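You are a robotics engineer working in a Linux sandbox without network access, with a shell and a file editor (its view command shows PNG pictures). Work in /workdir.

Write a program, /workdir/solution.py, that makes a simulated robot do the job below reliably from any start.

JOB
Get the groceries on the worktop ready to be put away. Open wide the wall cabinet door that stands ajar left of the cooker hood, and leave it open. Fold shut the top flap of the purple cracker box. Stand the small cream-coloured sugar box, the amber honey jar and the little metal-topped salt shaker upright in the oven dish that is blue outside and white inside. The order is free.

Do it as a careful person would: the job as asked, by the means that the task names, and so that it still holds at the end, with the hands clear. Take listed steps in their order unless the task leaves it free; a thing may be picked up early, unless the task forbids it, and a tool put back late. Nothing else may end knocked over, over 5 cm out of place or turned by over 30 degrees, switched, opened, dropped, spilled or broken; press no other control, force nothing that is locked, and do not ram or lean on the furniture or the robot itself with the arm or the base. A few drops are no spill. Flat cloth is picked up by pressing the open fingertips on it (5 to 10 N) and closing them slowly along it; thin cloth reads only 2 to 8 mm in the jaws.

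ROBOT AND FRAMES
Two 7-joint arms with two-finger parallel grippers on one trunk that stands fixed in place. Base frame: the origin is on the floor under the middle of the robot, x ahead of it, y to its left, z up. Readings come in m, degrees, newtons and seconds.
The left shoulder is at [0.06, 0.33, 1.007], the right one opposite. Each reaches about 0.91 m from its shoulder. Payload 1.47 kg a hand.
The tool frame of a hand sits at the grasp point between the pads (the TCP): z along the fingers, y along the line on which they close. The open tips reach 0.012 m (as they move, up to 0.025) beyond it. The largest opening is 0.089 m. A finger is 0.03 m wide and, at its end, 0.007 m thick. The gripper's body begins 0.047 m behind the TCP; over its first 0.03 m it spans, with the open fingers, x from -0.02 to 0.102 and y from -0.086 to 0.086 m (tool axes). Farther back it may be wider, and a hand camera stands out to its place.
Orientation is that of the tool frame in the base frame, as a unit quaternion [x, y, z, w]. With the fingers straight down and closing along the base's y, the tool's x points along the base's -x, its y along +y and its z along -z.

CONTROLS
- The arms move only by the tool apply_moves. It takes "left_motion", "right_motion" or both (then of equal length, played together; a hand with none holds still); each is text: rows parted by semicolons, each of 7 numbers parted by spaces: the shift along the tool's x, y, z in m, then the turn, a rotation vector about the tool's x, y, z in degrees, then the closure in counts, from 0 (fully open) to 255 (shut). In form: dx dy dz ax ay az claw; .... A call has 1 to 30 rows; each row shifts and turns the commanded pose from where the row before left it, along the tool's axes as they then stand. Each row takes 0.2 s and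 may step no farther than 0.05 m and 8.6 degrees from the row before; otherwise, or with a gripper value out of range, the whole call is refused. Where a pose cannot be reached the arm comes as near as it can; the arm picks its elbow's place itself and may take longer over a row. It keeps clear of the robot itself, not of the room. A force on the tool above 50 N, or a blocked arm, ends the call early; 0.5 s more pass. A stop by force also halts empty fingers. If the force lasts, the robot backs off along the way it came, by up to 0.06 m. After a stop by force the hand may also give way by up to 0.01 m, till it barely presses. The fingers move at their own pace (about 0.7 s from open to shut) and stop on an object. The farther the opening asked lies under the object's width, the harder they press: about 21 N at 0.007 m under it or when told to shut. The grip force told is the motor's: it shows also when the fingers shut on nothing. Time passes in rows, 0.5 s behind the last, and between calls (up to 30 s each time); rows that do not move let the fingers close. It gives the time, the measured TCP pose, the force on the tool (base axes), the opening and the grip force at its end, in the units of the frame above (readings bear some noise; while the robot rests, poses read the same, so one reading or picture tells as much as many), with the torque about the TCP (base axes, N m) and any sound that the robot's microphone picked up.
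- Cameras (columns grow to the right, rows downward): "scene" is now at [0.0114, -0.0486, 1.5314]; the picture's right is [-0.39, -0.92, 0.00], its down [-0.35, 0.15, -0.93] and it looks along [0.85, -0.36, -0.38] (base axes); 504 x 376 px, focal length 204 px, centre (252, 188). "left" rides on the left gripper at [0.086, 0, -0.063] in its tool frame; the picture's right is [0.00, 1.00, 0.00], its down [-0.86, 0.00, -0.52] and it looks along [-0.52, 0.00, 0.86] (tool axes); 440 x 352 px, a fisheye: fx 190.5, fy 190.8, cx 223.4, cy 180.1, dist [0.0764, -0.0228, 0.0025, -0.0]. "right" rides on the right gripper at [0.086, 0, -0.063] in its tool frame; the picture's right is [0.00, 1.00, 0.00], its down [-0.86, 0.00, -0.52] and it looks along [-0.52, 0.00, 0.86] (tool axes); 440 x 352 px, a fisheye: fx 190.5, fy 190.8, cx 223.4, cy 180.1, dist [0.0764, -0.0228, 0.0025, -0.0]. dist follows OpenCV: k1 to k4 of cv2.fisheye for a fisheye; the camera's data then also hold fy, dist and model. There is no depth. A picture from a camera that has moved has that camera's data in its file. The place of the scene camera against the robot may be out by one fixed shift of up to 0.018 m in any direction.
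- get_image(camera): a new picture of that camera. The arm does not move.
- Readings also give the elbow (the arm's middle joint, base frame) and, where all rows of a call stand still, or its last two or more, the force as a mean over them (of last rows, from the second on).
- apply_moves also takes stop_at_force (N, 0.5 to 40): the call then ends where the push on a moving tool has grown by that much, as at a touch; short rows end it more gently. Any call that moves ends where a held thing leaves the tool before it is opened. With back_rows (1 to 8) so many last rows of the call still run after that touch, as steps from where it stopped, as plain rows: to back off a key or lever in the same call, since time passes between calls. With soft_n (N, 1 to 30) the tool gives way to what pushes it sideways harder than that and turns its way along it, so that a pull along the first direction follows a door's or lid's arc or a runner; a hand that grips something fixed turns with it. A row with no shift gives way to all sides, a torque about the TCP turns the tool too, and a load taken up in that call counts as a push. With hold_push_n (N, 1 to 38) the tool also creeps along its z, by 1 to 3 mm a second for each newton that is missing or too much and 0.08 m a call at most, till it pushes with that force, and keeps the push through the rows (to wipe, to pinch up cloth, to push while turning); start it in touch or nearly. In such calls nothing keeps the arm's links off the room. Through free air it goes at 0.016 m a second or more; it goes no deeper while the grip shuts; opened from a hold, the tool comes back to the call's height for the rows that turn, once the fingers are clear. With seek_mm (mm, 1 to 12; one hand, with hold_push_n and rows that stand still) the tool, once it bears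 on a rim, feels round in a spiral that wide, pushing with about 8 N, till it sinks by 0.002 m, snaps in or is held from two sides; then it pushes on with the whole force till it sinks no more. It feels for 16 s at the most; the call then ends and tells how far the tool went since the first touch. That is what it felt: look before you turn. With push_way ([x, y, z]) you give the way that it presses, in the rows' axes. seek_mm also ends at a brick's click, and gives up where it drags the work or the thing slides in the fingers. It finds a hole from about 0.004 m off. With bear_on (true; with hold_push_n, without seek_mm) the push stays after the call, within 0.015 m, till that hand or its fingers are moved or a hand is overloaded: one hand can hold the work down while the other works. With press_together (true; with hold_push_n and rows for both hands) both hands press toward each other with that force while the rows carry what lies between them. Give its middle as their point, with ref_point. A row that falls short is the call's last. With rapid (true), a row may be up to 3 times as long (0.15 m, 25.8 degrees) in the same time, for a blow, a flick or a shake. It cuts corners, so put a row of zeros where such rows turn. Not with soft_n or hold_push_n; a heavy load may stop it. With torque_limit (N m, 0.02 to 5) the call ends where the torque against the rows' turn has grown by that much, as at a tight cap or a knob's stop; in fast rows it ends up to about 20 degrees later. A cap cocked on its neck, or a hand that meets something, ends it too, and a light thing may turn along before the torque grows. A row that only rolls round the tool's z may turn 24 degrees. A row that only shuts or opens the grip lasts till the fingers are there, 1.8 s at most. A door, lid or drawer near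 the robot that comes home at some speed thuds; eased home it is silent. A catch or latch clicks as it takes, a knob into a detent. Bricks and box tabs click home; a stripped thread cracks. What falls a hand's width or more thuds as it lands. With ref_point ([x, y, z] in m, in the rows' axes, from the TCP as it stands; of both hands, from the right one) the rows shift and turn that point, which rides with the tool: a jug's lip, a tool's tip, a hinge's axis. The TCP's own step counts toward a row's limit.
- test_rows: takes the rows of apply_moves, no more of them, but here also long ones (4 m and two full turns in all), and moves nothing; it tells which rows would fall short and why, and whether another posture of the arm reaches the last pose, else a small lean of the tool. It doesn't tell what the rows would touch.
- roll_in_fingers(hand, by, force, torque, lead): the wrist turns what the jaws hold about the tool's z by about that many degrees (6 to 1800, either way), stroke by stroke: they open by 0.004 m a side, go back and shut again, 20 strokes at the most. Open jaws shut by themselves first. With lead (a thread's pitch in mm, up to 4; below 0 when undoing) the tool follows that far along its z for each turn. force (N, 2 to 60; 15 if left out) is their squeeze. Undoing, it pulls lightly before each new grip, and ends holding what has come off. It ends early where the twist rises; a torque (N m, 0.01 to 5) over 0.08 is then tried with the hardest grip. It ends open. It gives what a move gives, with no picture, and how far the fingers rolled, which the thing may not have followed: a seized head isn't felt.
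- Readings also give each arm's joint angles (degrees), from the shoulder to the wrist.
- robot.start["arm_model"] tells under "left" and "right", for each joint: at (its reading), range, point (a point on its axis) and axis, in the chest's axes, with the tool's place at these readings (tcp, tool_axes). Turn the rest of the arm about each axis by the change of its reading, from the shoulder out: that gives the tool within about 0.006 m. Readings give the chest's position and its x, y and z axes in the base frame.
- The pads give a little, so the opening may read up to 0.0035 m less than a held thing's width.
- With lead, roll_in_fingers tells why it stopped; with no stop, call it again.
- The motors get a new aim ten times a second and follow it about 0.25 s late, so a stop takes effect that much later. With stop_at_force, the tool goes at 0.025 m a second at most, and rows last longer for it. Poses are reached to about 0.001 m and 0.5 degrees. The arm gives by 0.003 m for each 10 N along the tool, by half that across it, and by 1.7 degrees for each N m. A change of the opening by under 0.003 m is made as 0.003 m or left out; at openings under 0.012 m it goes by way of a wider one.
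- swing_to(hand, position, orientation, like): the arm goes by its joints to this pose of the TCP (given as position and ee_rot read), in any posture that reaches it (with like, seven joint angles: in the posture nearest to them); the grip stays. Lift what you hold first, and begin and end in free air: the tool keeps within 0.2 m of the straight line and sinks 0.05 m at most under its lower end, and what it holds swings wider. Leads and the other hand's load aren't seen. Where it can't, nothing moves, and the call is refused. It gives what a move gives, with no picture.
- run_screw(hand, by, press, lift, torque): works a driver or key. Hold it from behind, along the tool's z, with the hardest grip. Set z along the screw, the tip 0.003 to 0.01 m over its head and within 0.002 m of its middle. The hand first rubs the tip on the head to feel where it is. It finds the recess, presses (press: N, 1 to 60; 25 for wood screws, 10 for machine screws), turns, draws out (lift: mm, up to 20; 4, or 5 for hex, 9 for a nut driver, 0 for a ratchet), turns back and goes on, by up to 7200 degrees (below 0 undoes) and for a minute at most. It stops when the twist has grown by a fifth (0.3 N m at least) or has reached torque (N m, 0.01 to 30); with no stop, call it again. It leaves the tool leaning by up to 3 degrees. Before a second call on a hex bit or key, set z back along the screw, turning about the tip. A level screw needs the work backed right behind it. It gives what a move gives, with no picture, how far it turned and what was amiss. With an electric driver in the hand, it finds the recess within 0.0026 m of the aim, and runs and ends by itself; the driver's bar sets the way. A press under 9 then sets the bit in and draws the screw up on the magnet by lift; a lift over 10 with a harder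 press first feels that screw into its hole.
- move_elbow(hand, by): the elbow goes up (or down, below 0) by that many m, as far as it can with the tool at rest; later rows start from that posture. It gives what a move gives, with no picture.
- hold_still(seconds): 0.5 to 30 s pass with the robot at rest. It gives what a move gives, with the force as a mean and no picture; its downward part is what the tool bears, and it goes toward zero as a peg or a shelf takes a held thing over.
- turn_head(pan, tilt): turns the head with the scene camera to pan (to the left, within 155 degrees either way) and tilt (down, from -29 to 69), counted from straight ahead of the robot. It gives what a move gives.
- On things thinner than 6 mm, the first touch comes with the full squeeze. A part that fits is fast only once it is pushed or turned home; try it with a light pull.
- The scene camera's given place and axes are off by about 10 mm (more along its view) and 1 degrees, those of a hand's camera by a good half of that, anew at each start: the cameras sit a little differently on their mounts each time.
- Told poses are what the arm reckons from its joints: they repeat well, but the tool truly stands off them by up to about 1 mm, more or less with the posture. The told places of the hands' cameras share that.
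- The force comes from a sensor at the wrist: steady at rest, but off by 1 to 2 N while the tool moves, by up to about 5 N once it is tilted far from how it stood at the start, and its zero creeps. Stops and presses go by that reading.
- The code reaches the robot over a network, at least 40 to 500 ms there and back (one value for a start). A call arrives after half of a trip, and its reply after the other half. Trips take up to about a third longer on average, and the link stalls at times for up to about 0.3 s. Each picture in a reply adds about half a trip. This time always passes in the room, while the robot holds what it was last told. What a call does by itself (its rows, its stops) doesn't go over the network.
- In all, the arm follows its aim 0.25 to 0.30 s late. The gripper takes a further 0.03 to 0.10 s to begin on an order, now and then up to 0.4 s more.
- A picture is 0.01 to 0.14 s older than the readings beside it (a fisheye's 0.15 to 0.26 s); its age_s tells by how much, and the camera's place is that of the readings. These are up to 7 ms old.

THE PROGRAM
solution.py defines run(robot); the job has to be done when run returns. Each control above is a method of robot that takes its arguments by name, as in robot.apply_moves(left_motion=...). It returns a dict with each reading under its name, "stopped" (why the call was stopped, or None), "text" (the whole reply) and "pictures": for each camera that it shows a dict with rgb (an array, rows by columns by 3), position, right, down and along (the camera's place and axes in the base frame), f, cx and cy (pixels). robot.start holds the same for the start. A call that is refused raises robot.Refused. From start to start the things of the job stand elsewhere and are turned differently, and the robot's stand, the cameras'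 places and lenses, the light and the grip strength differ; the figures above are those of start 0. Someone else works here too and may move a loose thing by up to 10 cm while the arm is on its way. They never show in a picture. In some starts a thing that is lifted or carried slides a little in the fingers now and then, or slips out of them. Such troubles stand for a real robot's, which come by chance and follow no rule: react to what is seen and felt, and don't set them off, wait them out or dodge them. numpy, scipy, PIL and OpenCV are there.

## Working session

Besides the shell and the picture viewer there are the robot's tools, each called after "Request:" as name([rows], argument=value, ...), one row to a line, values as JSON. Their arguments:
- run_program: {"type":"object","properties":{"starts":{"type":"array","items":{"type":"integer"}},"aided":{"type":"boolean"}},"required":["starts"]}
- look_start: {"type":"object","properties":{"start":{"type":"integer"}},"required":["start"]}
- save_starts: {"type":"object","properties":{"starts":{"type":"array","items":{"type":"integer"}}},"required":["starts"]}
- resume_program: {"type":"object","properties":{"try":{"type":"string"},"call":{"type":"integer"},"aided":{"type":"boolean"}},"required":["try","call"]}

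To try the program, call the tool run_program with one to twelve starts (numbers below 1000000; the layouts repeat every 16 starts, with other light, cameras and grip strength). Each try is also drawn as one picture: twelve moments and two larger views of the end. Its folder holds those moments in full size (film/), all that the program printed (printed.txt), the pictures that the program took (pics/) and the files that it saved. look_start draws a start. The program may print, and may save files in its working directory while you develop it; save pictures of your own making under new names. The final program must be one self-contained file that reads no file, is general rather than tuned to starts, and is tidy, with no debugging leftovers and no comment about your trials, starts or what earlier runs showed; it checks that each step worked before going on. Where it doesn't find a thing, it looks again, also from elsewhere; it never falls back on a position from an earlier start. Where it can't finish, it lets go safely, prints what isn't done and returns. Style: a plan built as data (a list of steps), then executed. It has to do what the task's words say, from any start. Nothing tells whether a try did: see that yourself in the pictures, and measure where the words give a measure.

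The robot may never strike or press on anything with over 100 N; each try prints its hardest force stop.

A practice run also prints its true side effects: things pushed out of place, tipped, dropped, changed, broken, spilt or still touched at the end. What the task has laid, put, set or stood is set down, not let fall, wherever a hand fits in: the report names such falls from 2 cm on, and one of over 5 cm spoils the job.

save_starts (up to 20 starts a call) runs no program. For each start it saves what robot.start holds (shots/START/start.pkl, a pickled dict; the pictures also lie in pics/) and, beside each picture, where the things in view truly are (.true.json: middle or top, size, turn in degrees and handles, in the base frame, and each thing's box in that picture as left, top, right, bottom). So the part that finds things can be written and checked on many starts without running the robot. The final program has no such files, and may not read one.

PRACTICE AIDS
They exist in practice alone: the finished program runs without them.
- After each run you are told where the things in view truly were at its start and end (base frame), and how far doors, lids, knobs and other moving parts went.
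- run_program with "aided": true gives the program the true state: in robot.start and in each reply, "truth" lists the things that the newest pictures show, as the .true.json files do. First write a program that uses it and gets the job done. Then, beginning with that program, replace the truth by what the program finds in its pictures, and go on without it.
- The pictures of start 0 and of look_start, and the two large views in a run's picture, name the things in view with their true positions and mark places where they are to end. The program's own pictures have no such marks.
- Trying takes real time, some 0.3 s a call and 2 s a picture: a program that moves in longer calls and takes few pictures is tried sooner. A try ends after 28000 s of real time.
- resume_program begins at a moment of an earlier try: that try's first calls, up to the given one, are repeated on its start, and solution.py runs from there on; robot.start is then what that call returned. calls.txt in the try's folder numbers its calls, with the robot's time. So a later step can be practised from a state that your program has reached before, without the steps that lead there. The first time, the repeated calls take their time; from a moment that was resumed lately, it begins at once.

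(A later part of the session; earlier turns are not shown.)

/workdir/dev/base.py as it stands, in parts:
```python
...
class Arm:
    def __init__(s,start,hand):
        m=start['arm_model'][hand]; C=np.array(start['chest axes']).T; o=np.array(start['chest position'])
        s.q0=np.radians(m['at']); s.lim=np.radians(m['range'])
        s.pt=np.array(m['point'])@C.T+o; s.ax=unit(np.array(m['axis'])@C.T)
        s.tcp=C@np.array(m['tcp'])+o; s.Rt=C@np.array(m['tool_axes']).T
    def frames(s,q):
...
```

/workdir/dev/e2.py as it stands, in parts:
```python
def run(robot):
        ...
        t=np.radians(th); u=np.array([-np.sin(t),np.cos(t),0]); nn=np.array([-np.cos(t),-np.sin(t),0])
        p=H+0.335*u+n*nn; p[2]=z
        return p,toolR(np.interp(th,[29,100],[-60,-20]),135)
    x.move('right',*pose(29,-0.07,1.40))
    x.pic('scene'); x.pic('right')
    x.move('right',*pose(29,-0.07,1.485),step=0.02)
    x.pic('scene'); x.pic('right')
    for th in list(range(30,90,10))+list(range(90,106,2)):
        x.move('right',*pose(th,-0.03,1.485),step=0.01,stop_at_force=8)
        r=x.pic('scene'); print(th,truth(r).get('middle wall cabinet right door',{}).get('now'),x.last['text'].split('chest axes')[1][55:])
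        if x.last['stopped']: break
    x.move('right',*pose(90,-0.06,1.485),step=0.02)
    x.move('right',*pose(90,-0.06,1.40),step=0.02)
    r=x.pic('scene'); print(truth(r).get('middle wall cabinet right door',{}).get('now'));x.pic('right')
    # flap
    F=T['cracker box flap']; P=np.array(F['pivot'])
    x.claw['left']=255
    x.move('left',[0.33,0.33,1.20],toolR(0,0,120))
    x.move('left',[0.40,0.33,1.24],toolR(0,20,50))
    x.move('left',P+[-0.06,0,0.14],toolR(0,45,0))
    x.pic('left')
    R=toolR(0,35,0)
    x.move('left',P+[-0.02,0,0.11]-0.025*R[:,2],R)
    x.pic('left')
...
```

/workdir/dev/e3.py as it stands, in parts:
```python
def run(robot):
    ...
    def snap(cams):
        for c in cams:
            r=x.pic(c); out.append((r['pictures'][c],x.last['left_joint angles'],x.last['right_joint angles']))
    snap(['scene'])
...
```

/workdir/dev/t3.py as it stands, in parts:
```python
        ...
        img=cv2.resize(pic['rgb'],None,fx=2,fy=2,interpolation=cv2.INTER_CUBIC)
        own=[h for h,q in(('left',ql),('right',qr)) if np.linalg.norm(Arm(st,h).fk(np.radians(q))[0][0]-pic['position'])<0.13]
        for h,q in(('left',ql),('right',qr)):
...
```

View /workdir/dev/m1.png

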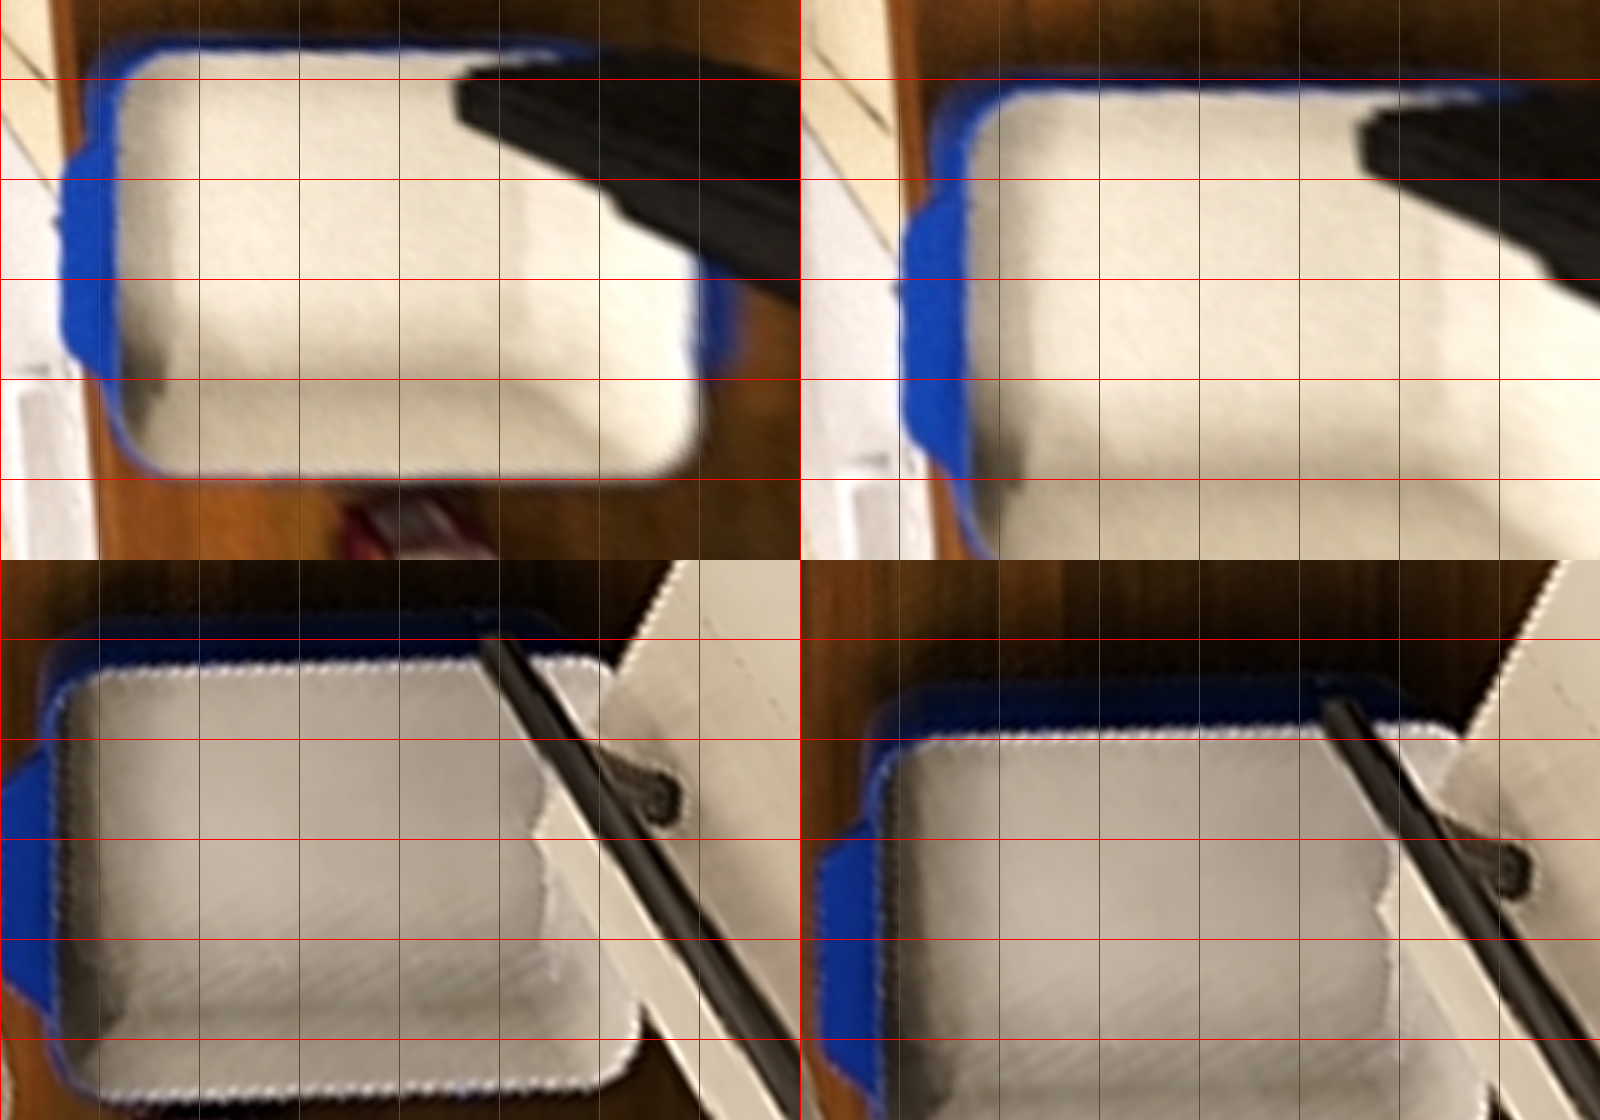

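View /workdir/dev/m2.png

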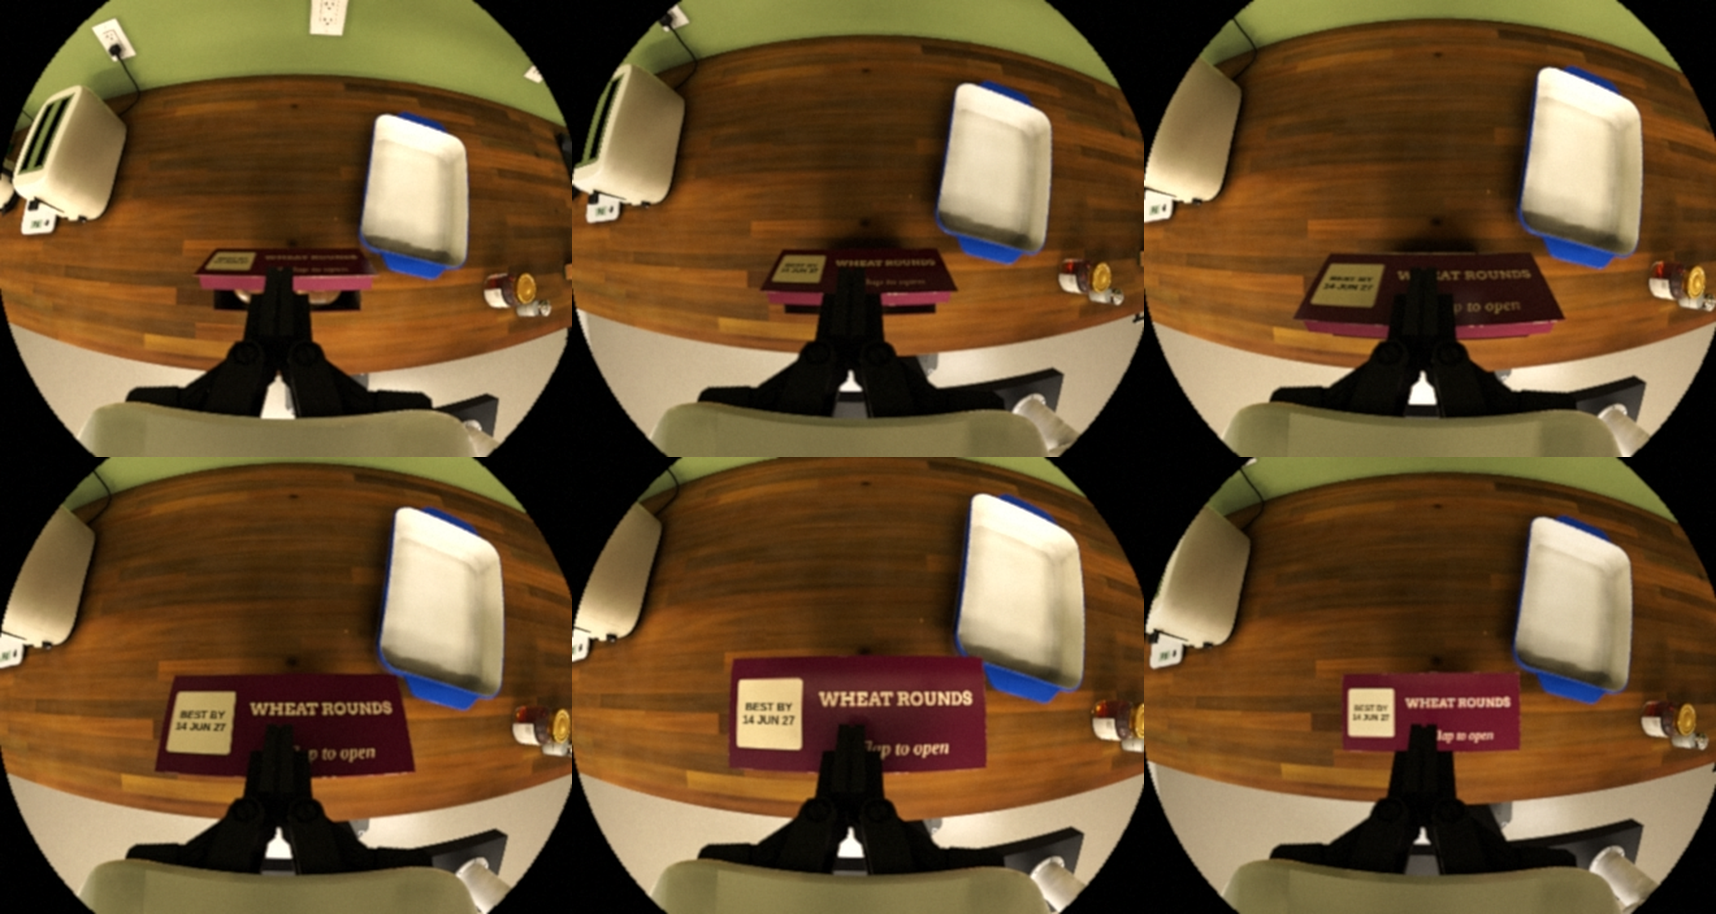

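```bash
cd /workdir; cat > dev/p1_geometry.py <<'E'
"""Gets the groceries on the worktop ready to be put away.

The hand cameras survey the kitchen, a list of steps is drawn up from what they
find, and each step is carried out, checked and, if need be, tried again.

Lengths are in metres and angles in degrees (the joints' in radians). A pose is a
4 x 4 matrix in the base frame; most functions also take stacks of poses.
"""
import itertools
from dataclasses import dataclass, field, replace

import cv2
import numpy as np
from scipy.optimize import least_squares
from scipy.spatial.transform import Rotation

# ------------------------------------------------------------------ dimensions

WORKTOP = 0.915             # height of the worktop
CABINET_BOTTOM = 1.467      # height of the wall cabinets' underside
CABINET_DEPTH = 0.335
DOOR_WIDTH, DOOR_THICKNESS, DOOR_STOP = 0.375, 0.019, 100
DISH_FLOOR = WORKTOP + 0.009
DISH_ROOM = np.array([0.128, 0.088])    # half sizes of the dish's flat floor
FULL_OPENING = 0.089

SUGAR, HONEY, SALT = "sugar box", "honey jar", "salt shaker"
DISH, CRACKERS = "oven dish", "cracker box"
GROCERIES = (SALT, HONEY, SUGAR)
SHAPES = {                  # length, width, height and corner radius
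    SUGAR: (0.090, 0.039, 0.171, 0.0),
    HONEY: (0.070, 0.070, 0.099, 0.035),
    SALT: (0.042, 0.042, 0.088, 0.021),
    DISH: (0.300, 0.220, 0.060, 0.030),
    CRACKERS: (0.064, 0.150, 0.211, 0.0),
}


class Setback(Exception):
    """A step did not go as planned; it may be tried again."""


# -------------------------------------------------------------------- geometry

X, Y, Z = np.eye(3)


def unit(vectors):
    return vectors / np.maximum(np.linalg.norm(vectors, axis=-1, keepdims=True), 1e-12)


def grid(*axes):
    """Every combination of the axes' values, as one flat array per axis."""
    return [values.ravel() for values in np.meshgrid(*axes, indexing="ij")]


def vector(x, y, z):
    return np.stack(np.broadcast_arrays(x, y, z), axis=-1).astype(float)


def shift(offset):
    pose = np.tile(np.eye(4), np.shape(offset)[:-1] + (1, 1))
    pose[..., :3, 3] = offset
    return pose


def turn(axis, degrees=1.0):
    """A turn about the axis, by the given degrees times the axis' length."""
    rotvec = np.radians(degrees)[..., None] * axis
    pose = shift(np.zeros(rotvec.shape))
    matrices = Rotation.from_rotvec(rotvec.reshape(-1, 3)).as_matrix()
    pose[..., :3, :3] = matrices.reshape(rotvec.shape + (3,))
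    return pose


def turn_of(poses):
    """The rotation vectors of the poses, in degrees."""
    rotations = Rotation.from_matrix(poses[..., :3, :3].reshape(-1, 3, 3))
    return np.degrees(rotations.as_rotvec()).reshape(poses.shape[:-2] + (3,))


def where(poses):
    return poses[..., :3, 3]


def apply(poses, points):
    return points @ np.swapaxes(poses[..., :3, :3], -1, -2) + where(poses)[..., None, :]


def heading_of(vectors):
    return np.degrees(np.arctan2(vectors[..., 1], vectors[..., 0]))


def tool_pose(position, heading, tilt):
    """Fingers tilted from straight down towards the heading, the camera above them."""
    return shift(position) @ turn(Z, heading) @ turn(-Y, tilt) @ turn(X, 180)


def leg(start, end, stride, twist):
    """Poses along the straight way to the end, at most a stride and a twist apart."""
    start, end = np.broadcast_arrays(start, end)
    way, rotvec = where(end) - where(start), turn_of(np.linalg.inv(start) @ end)
    count = max(np.linalg.norm(way, axis=-1).max() / stride,
                np.linalg.norm(rotvec, axis=-1).max() / twist, 1)
    shares = np.linspace(0, 1, int(np.ceil(count)) + 1)[1:]
    return [shift(way * share) @ start @ turn(rotvec * share) for share in shares]


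def rounded_outline(length, width, radius, spacing):
    """Points round a rectangle with rounded corners, and their outward normals."""
    points, normals = [], []
    for quarter, (along, across) in enumerate([(length, width), (width, length)] * 2):
        straight = across - 2 * radius
        offsets = (np.arange(n := int(np.ceil(straight / spacing))) + 0.5) / max(n, 1) - 0.5
        angles = (np.arange(m := int(np.ceil(1.6 * radius / spacing))) + 0.5) / max(m, 1)
        arc = vector(np.cos(angles * np.pi / 2), np.sin(angles * np.pi / 2), 0)
        corner = np.array([along / 2 - radius, straight / 2, 0])
        quadrant = turn(Z, 90 * quarter)
        points.append(apply(quadrant, np.vstack([vector(along / 2, offsets * straight, 0),
                                                 corner + radius * arc])))
        normals.append(apply(quadrant, np.vstack([np.tile(X, (n, 1)), arc])))
    return np.vstack(points), np.vstack(normals)


@dataclass
class Solid:
    """A block about its pose, with rounded upright edges; with a wall, only that wall."""
    pose: np.ndarray
    length: float
    width: float
    height: float
    radius: float = 0.0
    wall: float = 0.0

    @classmethod
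    def between(cls, frame, low, high):
        return cls(frame @ shift(np.add(low, high) / 2), *np.subtract(high, low))

    def distance(self, points):
        x, y, z = np.moveaxis(np.abs((points - where(self.pose)) @ self.pose[:3, :3]), -1, 0)
        side = self._corner(x - self.length / 2 + self.radius,
                            y - self.width / 2 + self.radius) - self.radius
        if self.wall:
            side = np.abs(side + self.wall / 2) - self.wall / 2
        return self._corner(side, z - self.height / 2)

    @staticmethod
    def _corner(a, b):
        return np.hypot(np.maximum(a, 0), np.maximum(b, 0)) + np.minimum(np.maximum(a, b), 0)


def clearance(balls, solids):
    """The least gap between balls (..., n, 4: centre and radius) and the solids."""
    gaps = [(solid.distance(balls[..., :3]) - balls[..., 3]).min(axis=-1) for solid in solids]
    return np.min(gaps, axis=0)


def carried(poses, balls):
    """Balls that ride with the poses."""
    centres = apply(poses, balls[:, :3])
    return np.concatenate([centres, np.broadcast_to(balls[:, 3:], centres[..., :1].shape)], -1)


def skin(name):
    """A thing's sides as balls of no size, in its own frame."""
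    length, width, height, radius = SHAPES[name]
    ring = rounded_outline(length, width, max(radius, 0.001), 0.02)[0]
    points = np.vstack([ring + level * Z for level in np.linspace(-height / 2, height / 2, 5)])
    return np.column_stack([points, np.zeros(len(points))])


def standing(name, x, y, yaw=0.0, floor=WORKTOP):
    """The pose of a thing's middle when it stands upright."""
    return shift(vector(x, y, floor + SHAPES[name][2] / 2)) @ turn(Z, yaw)


@dataclass
class Kitchen:
    """What is known of the room. The cabinet's frame lies at the foot of the door's
    hinge, with x into the wall and y along the front."""
    things: dict = field(default_factory=dict)
    cabinet: np.ndarray = None
    door_angle: float = 0.0
    flap_angle: float = 90.0

    def door(self, angle=None):
        return self.cabinet @ turn(Z, self.door_angle if angle is None else angle)

    def solids(self, without=()):
        """Everything that the arm has to keep off."""
        cabinet = shift([0.38, -1.0, CABINET_BOTTOM]) if self.cabinet is None else self.cabinet
        depth = 1.0 if self.cabinet is None else CABINET_DEPTH
        solids = [Solid.between(np.eye(4), (0.22, -2, 0), (2, 2, WORKTOP)),
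                  Solid.between(cabinet, (depth, -2, -1), (2, 2, 1)),
                  Solid.between(cabinet, (-0.045, 0, 0), (1, 2, 1)),
                  Solid.between(cabinet, (-0.19, -0.8, 0.04), (1, -0.05, 1))]
        if self.cabinet is not None and "door" not in without:
            solids.append(Solid.between(self.door(), (-0.045, 0, 0),
                                        (DOOR_THICKNESS, DOOR_WIDTH, 0.8)))
        for name, pose in self.things.items():
            if name in without:
                continue
            length, width, height, radius = SHAPES[name]
            if name == DISH:
                solids += [Solid(pose, length, width, height, radius, wall=0.012),
                           Solid(pose, length, width, height, radius).__class__.between(
                               pose, (-0.15, -0.11, -0.03), (0.15, 0.11, DISH_FLOOR - WORKTOP - 0.03))]
                solids += [Solid(pose @ shift([0.162 * end, 0, 0.025]), 0.026, 0.12, 0.01)
                           for end in (-1, 1)]
            elif name == CRACKERS:
                flap = length * np.sin(np.radians(min(self.flap_angle, 90)))
                solids.append(Solid(pose @ shift(Z * flap / 2), length, width, height + flap))
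            else:
                solids.append(Solid(pose, length, width, height, radius))
        return solids

E
cat > dev/p2_arm.py <<'E'

# ------------------------------------------------------------------------ arms

# Balls that enclose the right arm with all joints at zero: the joint that moves
# them last, their place from the shoulder and their radius.
ARM_BALLS = np.array([
    (1, 0, 0, 0.14, 0.070), (2, 0.01, 0, 0.22, 0.060), (2, 0.052, 0.01, 0.293, 0.060),
    (3, 0.052, -0.085, 0.293, 0.060), (3, 0.015, -0.075, 0.36, 0.052),
    (3, -0.025, -0.05, 0.42, 0.052), (3, -0.025, 0, 0.43, 0.050),
    (4, -0.025, 0, 0.49, 0.045), (4, -0.025, -0.05, 0.56, 0.042),
    (4, -0.025, -0.072, 0.635, 0.048), (4, -0.025, -0.01, 0.635, 0.046),
    (5, -0.03, 0.04, 0.635, 0.050), (5, -0.101, 0.01, 0.635, 0.054), (5, -0.101, 0, 0.69, 0.043)])
REACH = 0.640               # shoulder to wrist, a little short of a stretched arm


def fingertip(opening):
    """How far the fingertips stand out beyond the TCP."""
    return 0.025 - 0.013 * (opening / FULL_OPENING) ** 2.5


def hand_balls(opening):
    """Balls that enclose the gripper and its camera, in the tool frame."""
    tip, pad = fingertip(opening), opening / 2
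    balls = [(0, 0, -0.15, 0.041), (0.088, 0, -0.068, 0.026), (0.058, 0, -0.1, 0.016),
             (-0.042, 0, -0.105, 0.028), (0, 0, -0.069, 0.022)]
    for side in (-1, 1):
        balls += [(0, side * 0.022, -0.112, 0.038), (0, side * 0.035, -0.069, 0.022),
                  (0, side * (0.03 + 0.8 * pad), tip - 0.066, 0.02),
                  (0, side * (pad + 0.011), tip - 0.044, 0.015)]
        for x in (-0.01, 0, 0.01):
            balls += [(x, side * (pad + 0.003), tip - 0.005, 0.006),
                      (0.8 * x, side * (pad + 0.005), tip - 0.021, 0.008)]
    return np.array(balls)


class Arm:
    """One arm: its readings, its kinematics and its moves."""

    def __init__(self, robot, hand):
        self.robot, self.hand, self.reading, self.claw = robot, hand, robot.start, 0
        model = robot.start["arm_model"][hand]
        chest = shift(robot.start["chest position"])
        chest[:3, :3] = np.transpose(robot.start["chest axes"])
        self.points = apply(chest, np.array(model["point"]))
        self.axes = unit(np.array(model["axis"]) @ chest[:3, :3].T)
        self.rest, self.limits = np.radians(model["at"]), np.radians(model["range"]).T
        tool = shift(model["tcp"])
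        tool[:3, :3] = Rotation.from_matrix(np.transpose(model["tool_axes"])).as_matrix()
        self.tool, self.shoulder = chest @ tool, self.points[0]
        upright = np.linalg.inv(self.links(np.zeros((1, 7)))[0])
        mirror = [1, 1 if hand == "right" else -1, 1]
        self.balls = [(int(link), carried(upright[int(link)] @ shift(self.shoulder),
                                          np.array([[*np.multiply(place, mirror), radius]])))
                      for link, *place, radius in ARM_BALLS]

    def read(self, name):
        return np.array(self.reading[f"{self.hand}_{name}"])

    @property
    def pose(self):
        pose = shift(self.read("position"))
        pose[:3, :3] = Rotation.from_quat(self.read("ee_rot")).as_matrix()
        return pose

    @property
    def joints(self):
        return np.radians(self.read("joint angles"))

    @property
    def opening(self):
        return float(self.read("opening"))

    def links(self, joints):
        """How each link has moved from where it rests, for joints (n, 7)."""
        moves = turn(self.axes, np.degrees(joints - self.rest))
        moves[..., :3, 3] = self.points - np.einsum("njab,jb->nja", moves[..., :3, :3], self.points)
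        for joint in range(1, 7):
            moves[:, joint] = moves[:, joint - 1] @ moves[:, joint]
        return moves

    def _follow(self, joints, goals):
        """The least joint motion that brings the tool to nearby goals, as the arm does it."""
        for _ in range(3):
            links = self.links(joints)
            tool = links[:, 6] @ self.tool
            axes = np.einsum("njab,jb->nja", links[..., :3, :3], self.axes)
            points = np.einsum("njab,jb->nja", links[..., :3, :3], self.points) + where(links)
            jacobian = np.concatenate([np.cross(axes, where(tool)[:, None] - points), axes], -1)
            error = np.hstack([where(goals) - where(tool),
                               np.radians(turn_of(goals @ np.swapaxes(tool * TURN_ONLY, 1, 2)))])
            normal = np.swapaxes(jacobian, 1, 2) @ jacobian + 2e-5 * np.eye(6)
            change = (jacobian @ np.linalg.solve(normal, error[..., None]))[..., 0]
            joints = joints + change * 0.4 / np.maximum(np.abs(change).max(1, keepdims=True), 0.4)
        stretch = np.linalg.norm(points[:, 5] - self.shoulder, axis=-1)
        slack = np.minimum(joints - self.limits[0], self.limits[1] - joints).min(axis=1)
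        return joints, (np.abs(error).max(axis=1) < 0.003) & (stretch < REACH) & (slack > 0.05)

    def rehearse(self, waypoints, joints=None, stride=0.025):
        """Works out the postures along straight legs through stacks of waypoints.
        Returns them (steps, n, 7) and which of the n ways the arm can go."""
        waypoints = np.broadcast_arrays(*[pose.reshape(-1, 4, 4) for pose in waypoints])
        joints = np.broadcast_to(self.joints if joints is None else joints, (len(waypoints[0]), 7))
        postures, able = [], True
        for start, end in zip([self.links(joints)[:, 6] @ self.tool, *waypoints], waypoints):
            for goals in leg(start, end, stride, 300 * stride):
                joints, reached = self._follow(joints, goals)
                postures.append(joints)
                able = able & reached
        return np.array(postures), able

    def gaps(self, postures, on_tool, solids):
        """The clearance of the arm, and of the balls on its tool, in each posture."""
        links = self.links(postures.reshape(-1, 7))
        balls = [carried(links[:, link], ball) for link, ball in self.balls]
        balls.append(carried(links[:, 6] @ self.tool, on_tool))
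        return clearance(np.concatenate(balls, axis=1), solids).reshape(postures.shape[:-1])

    def _send(self, rows, **options):
        text = "; ".join(" ".join(f"{value:.5f}" for value in row) + f" {self.claw}" for row in rows)
        self.reading = self.robot.apply_moves(**{f"{self.hand}_motion": text}, **options)
        return self.reading["stopped"]

    def move(self, *waypoints, stride=0.03, feel=None):
        """Goes straight through the waypoints, a stride per row. With feel, it stops
        at a push of that many newtons and tells whether there was one."""
        poses = [self.pose]
        for waypoint in waypoints:
            poses += leg(poses[-1], waypoint, stride, min(8, max(1.5, 230 * stride)))
        steps = np.linalg.inv(poses[:-1]) @ poses[1:]
        rows = np.hstack([where(steps), turn_of(steps)])
        options = {"stop_at_force": feel} if feel else {}
        for part in np.array_split(rows, -(-len(rows) // 30)):
            if stopped := self._send(part, **options):
                if feel and "force" in stopped:
                    return True
                raise Setback(f"the {self.hand} arm was stopped: {stopped}")
        if np.linalg.norm(where(self.pose) - where(poses[-1])) > 0.012:
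            raise Setback(f"the {self.hand} arm fell short of its goal")
        return False

    def grip(self, opening):
        self.claw = int(np.clip(round(255 * (1 - opening / FULL_OPENING)), 0, 255))
        self._send(np.zeros((1, 6)))


TURN_ONLY = np.ones((4, 4))
TURN_ONLY[:3, 3] = 0

E
```

```text
(no output)
```

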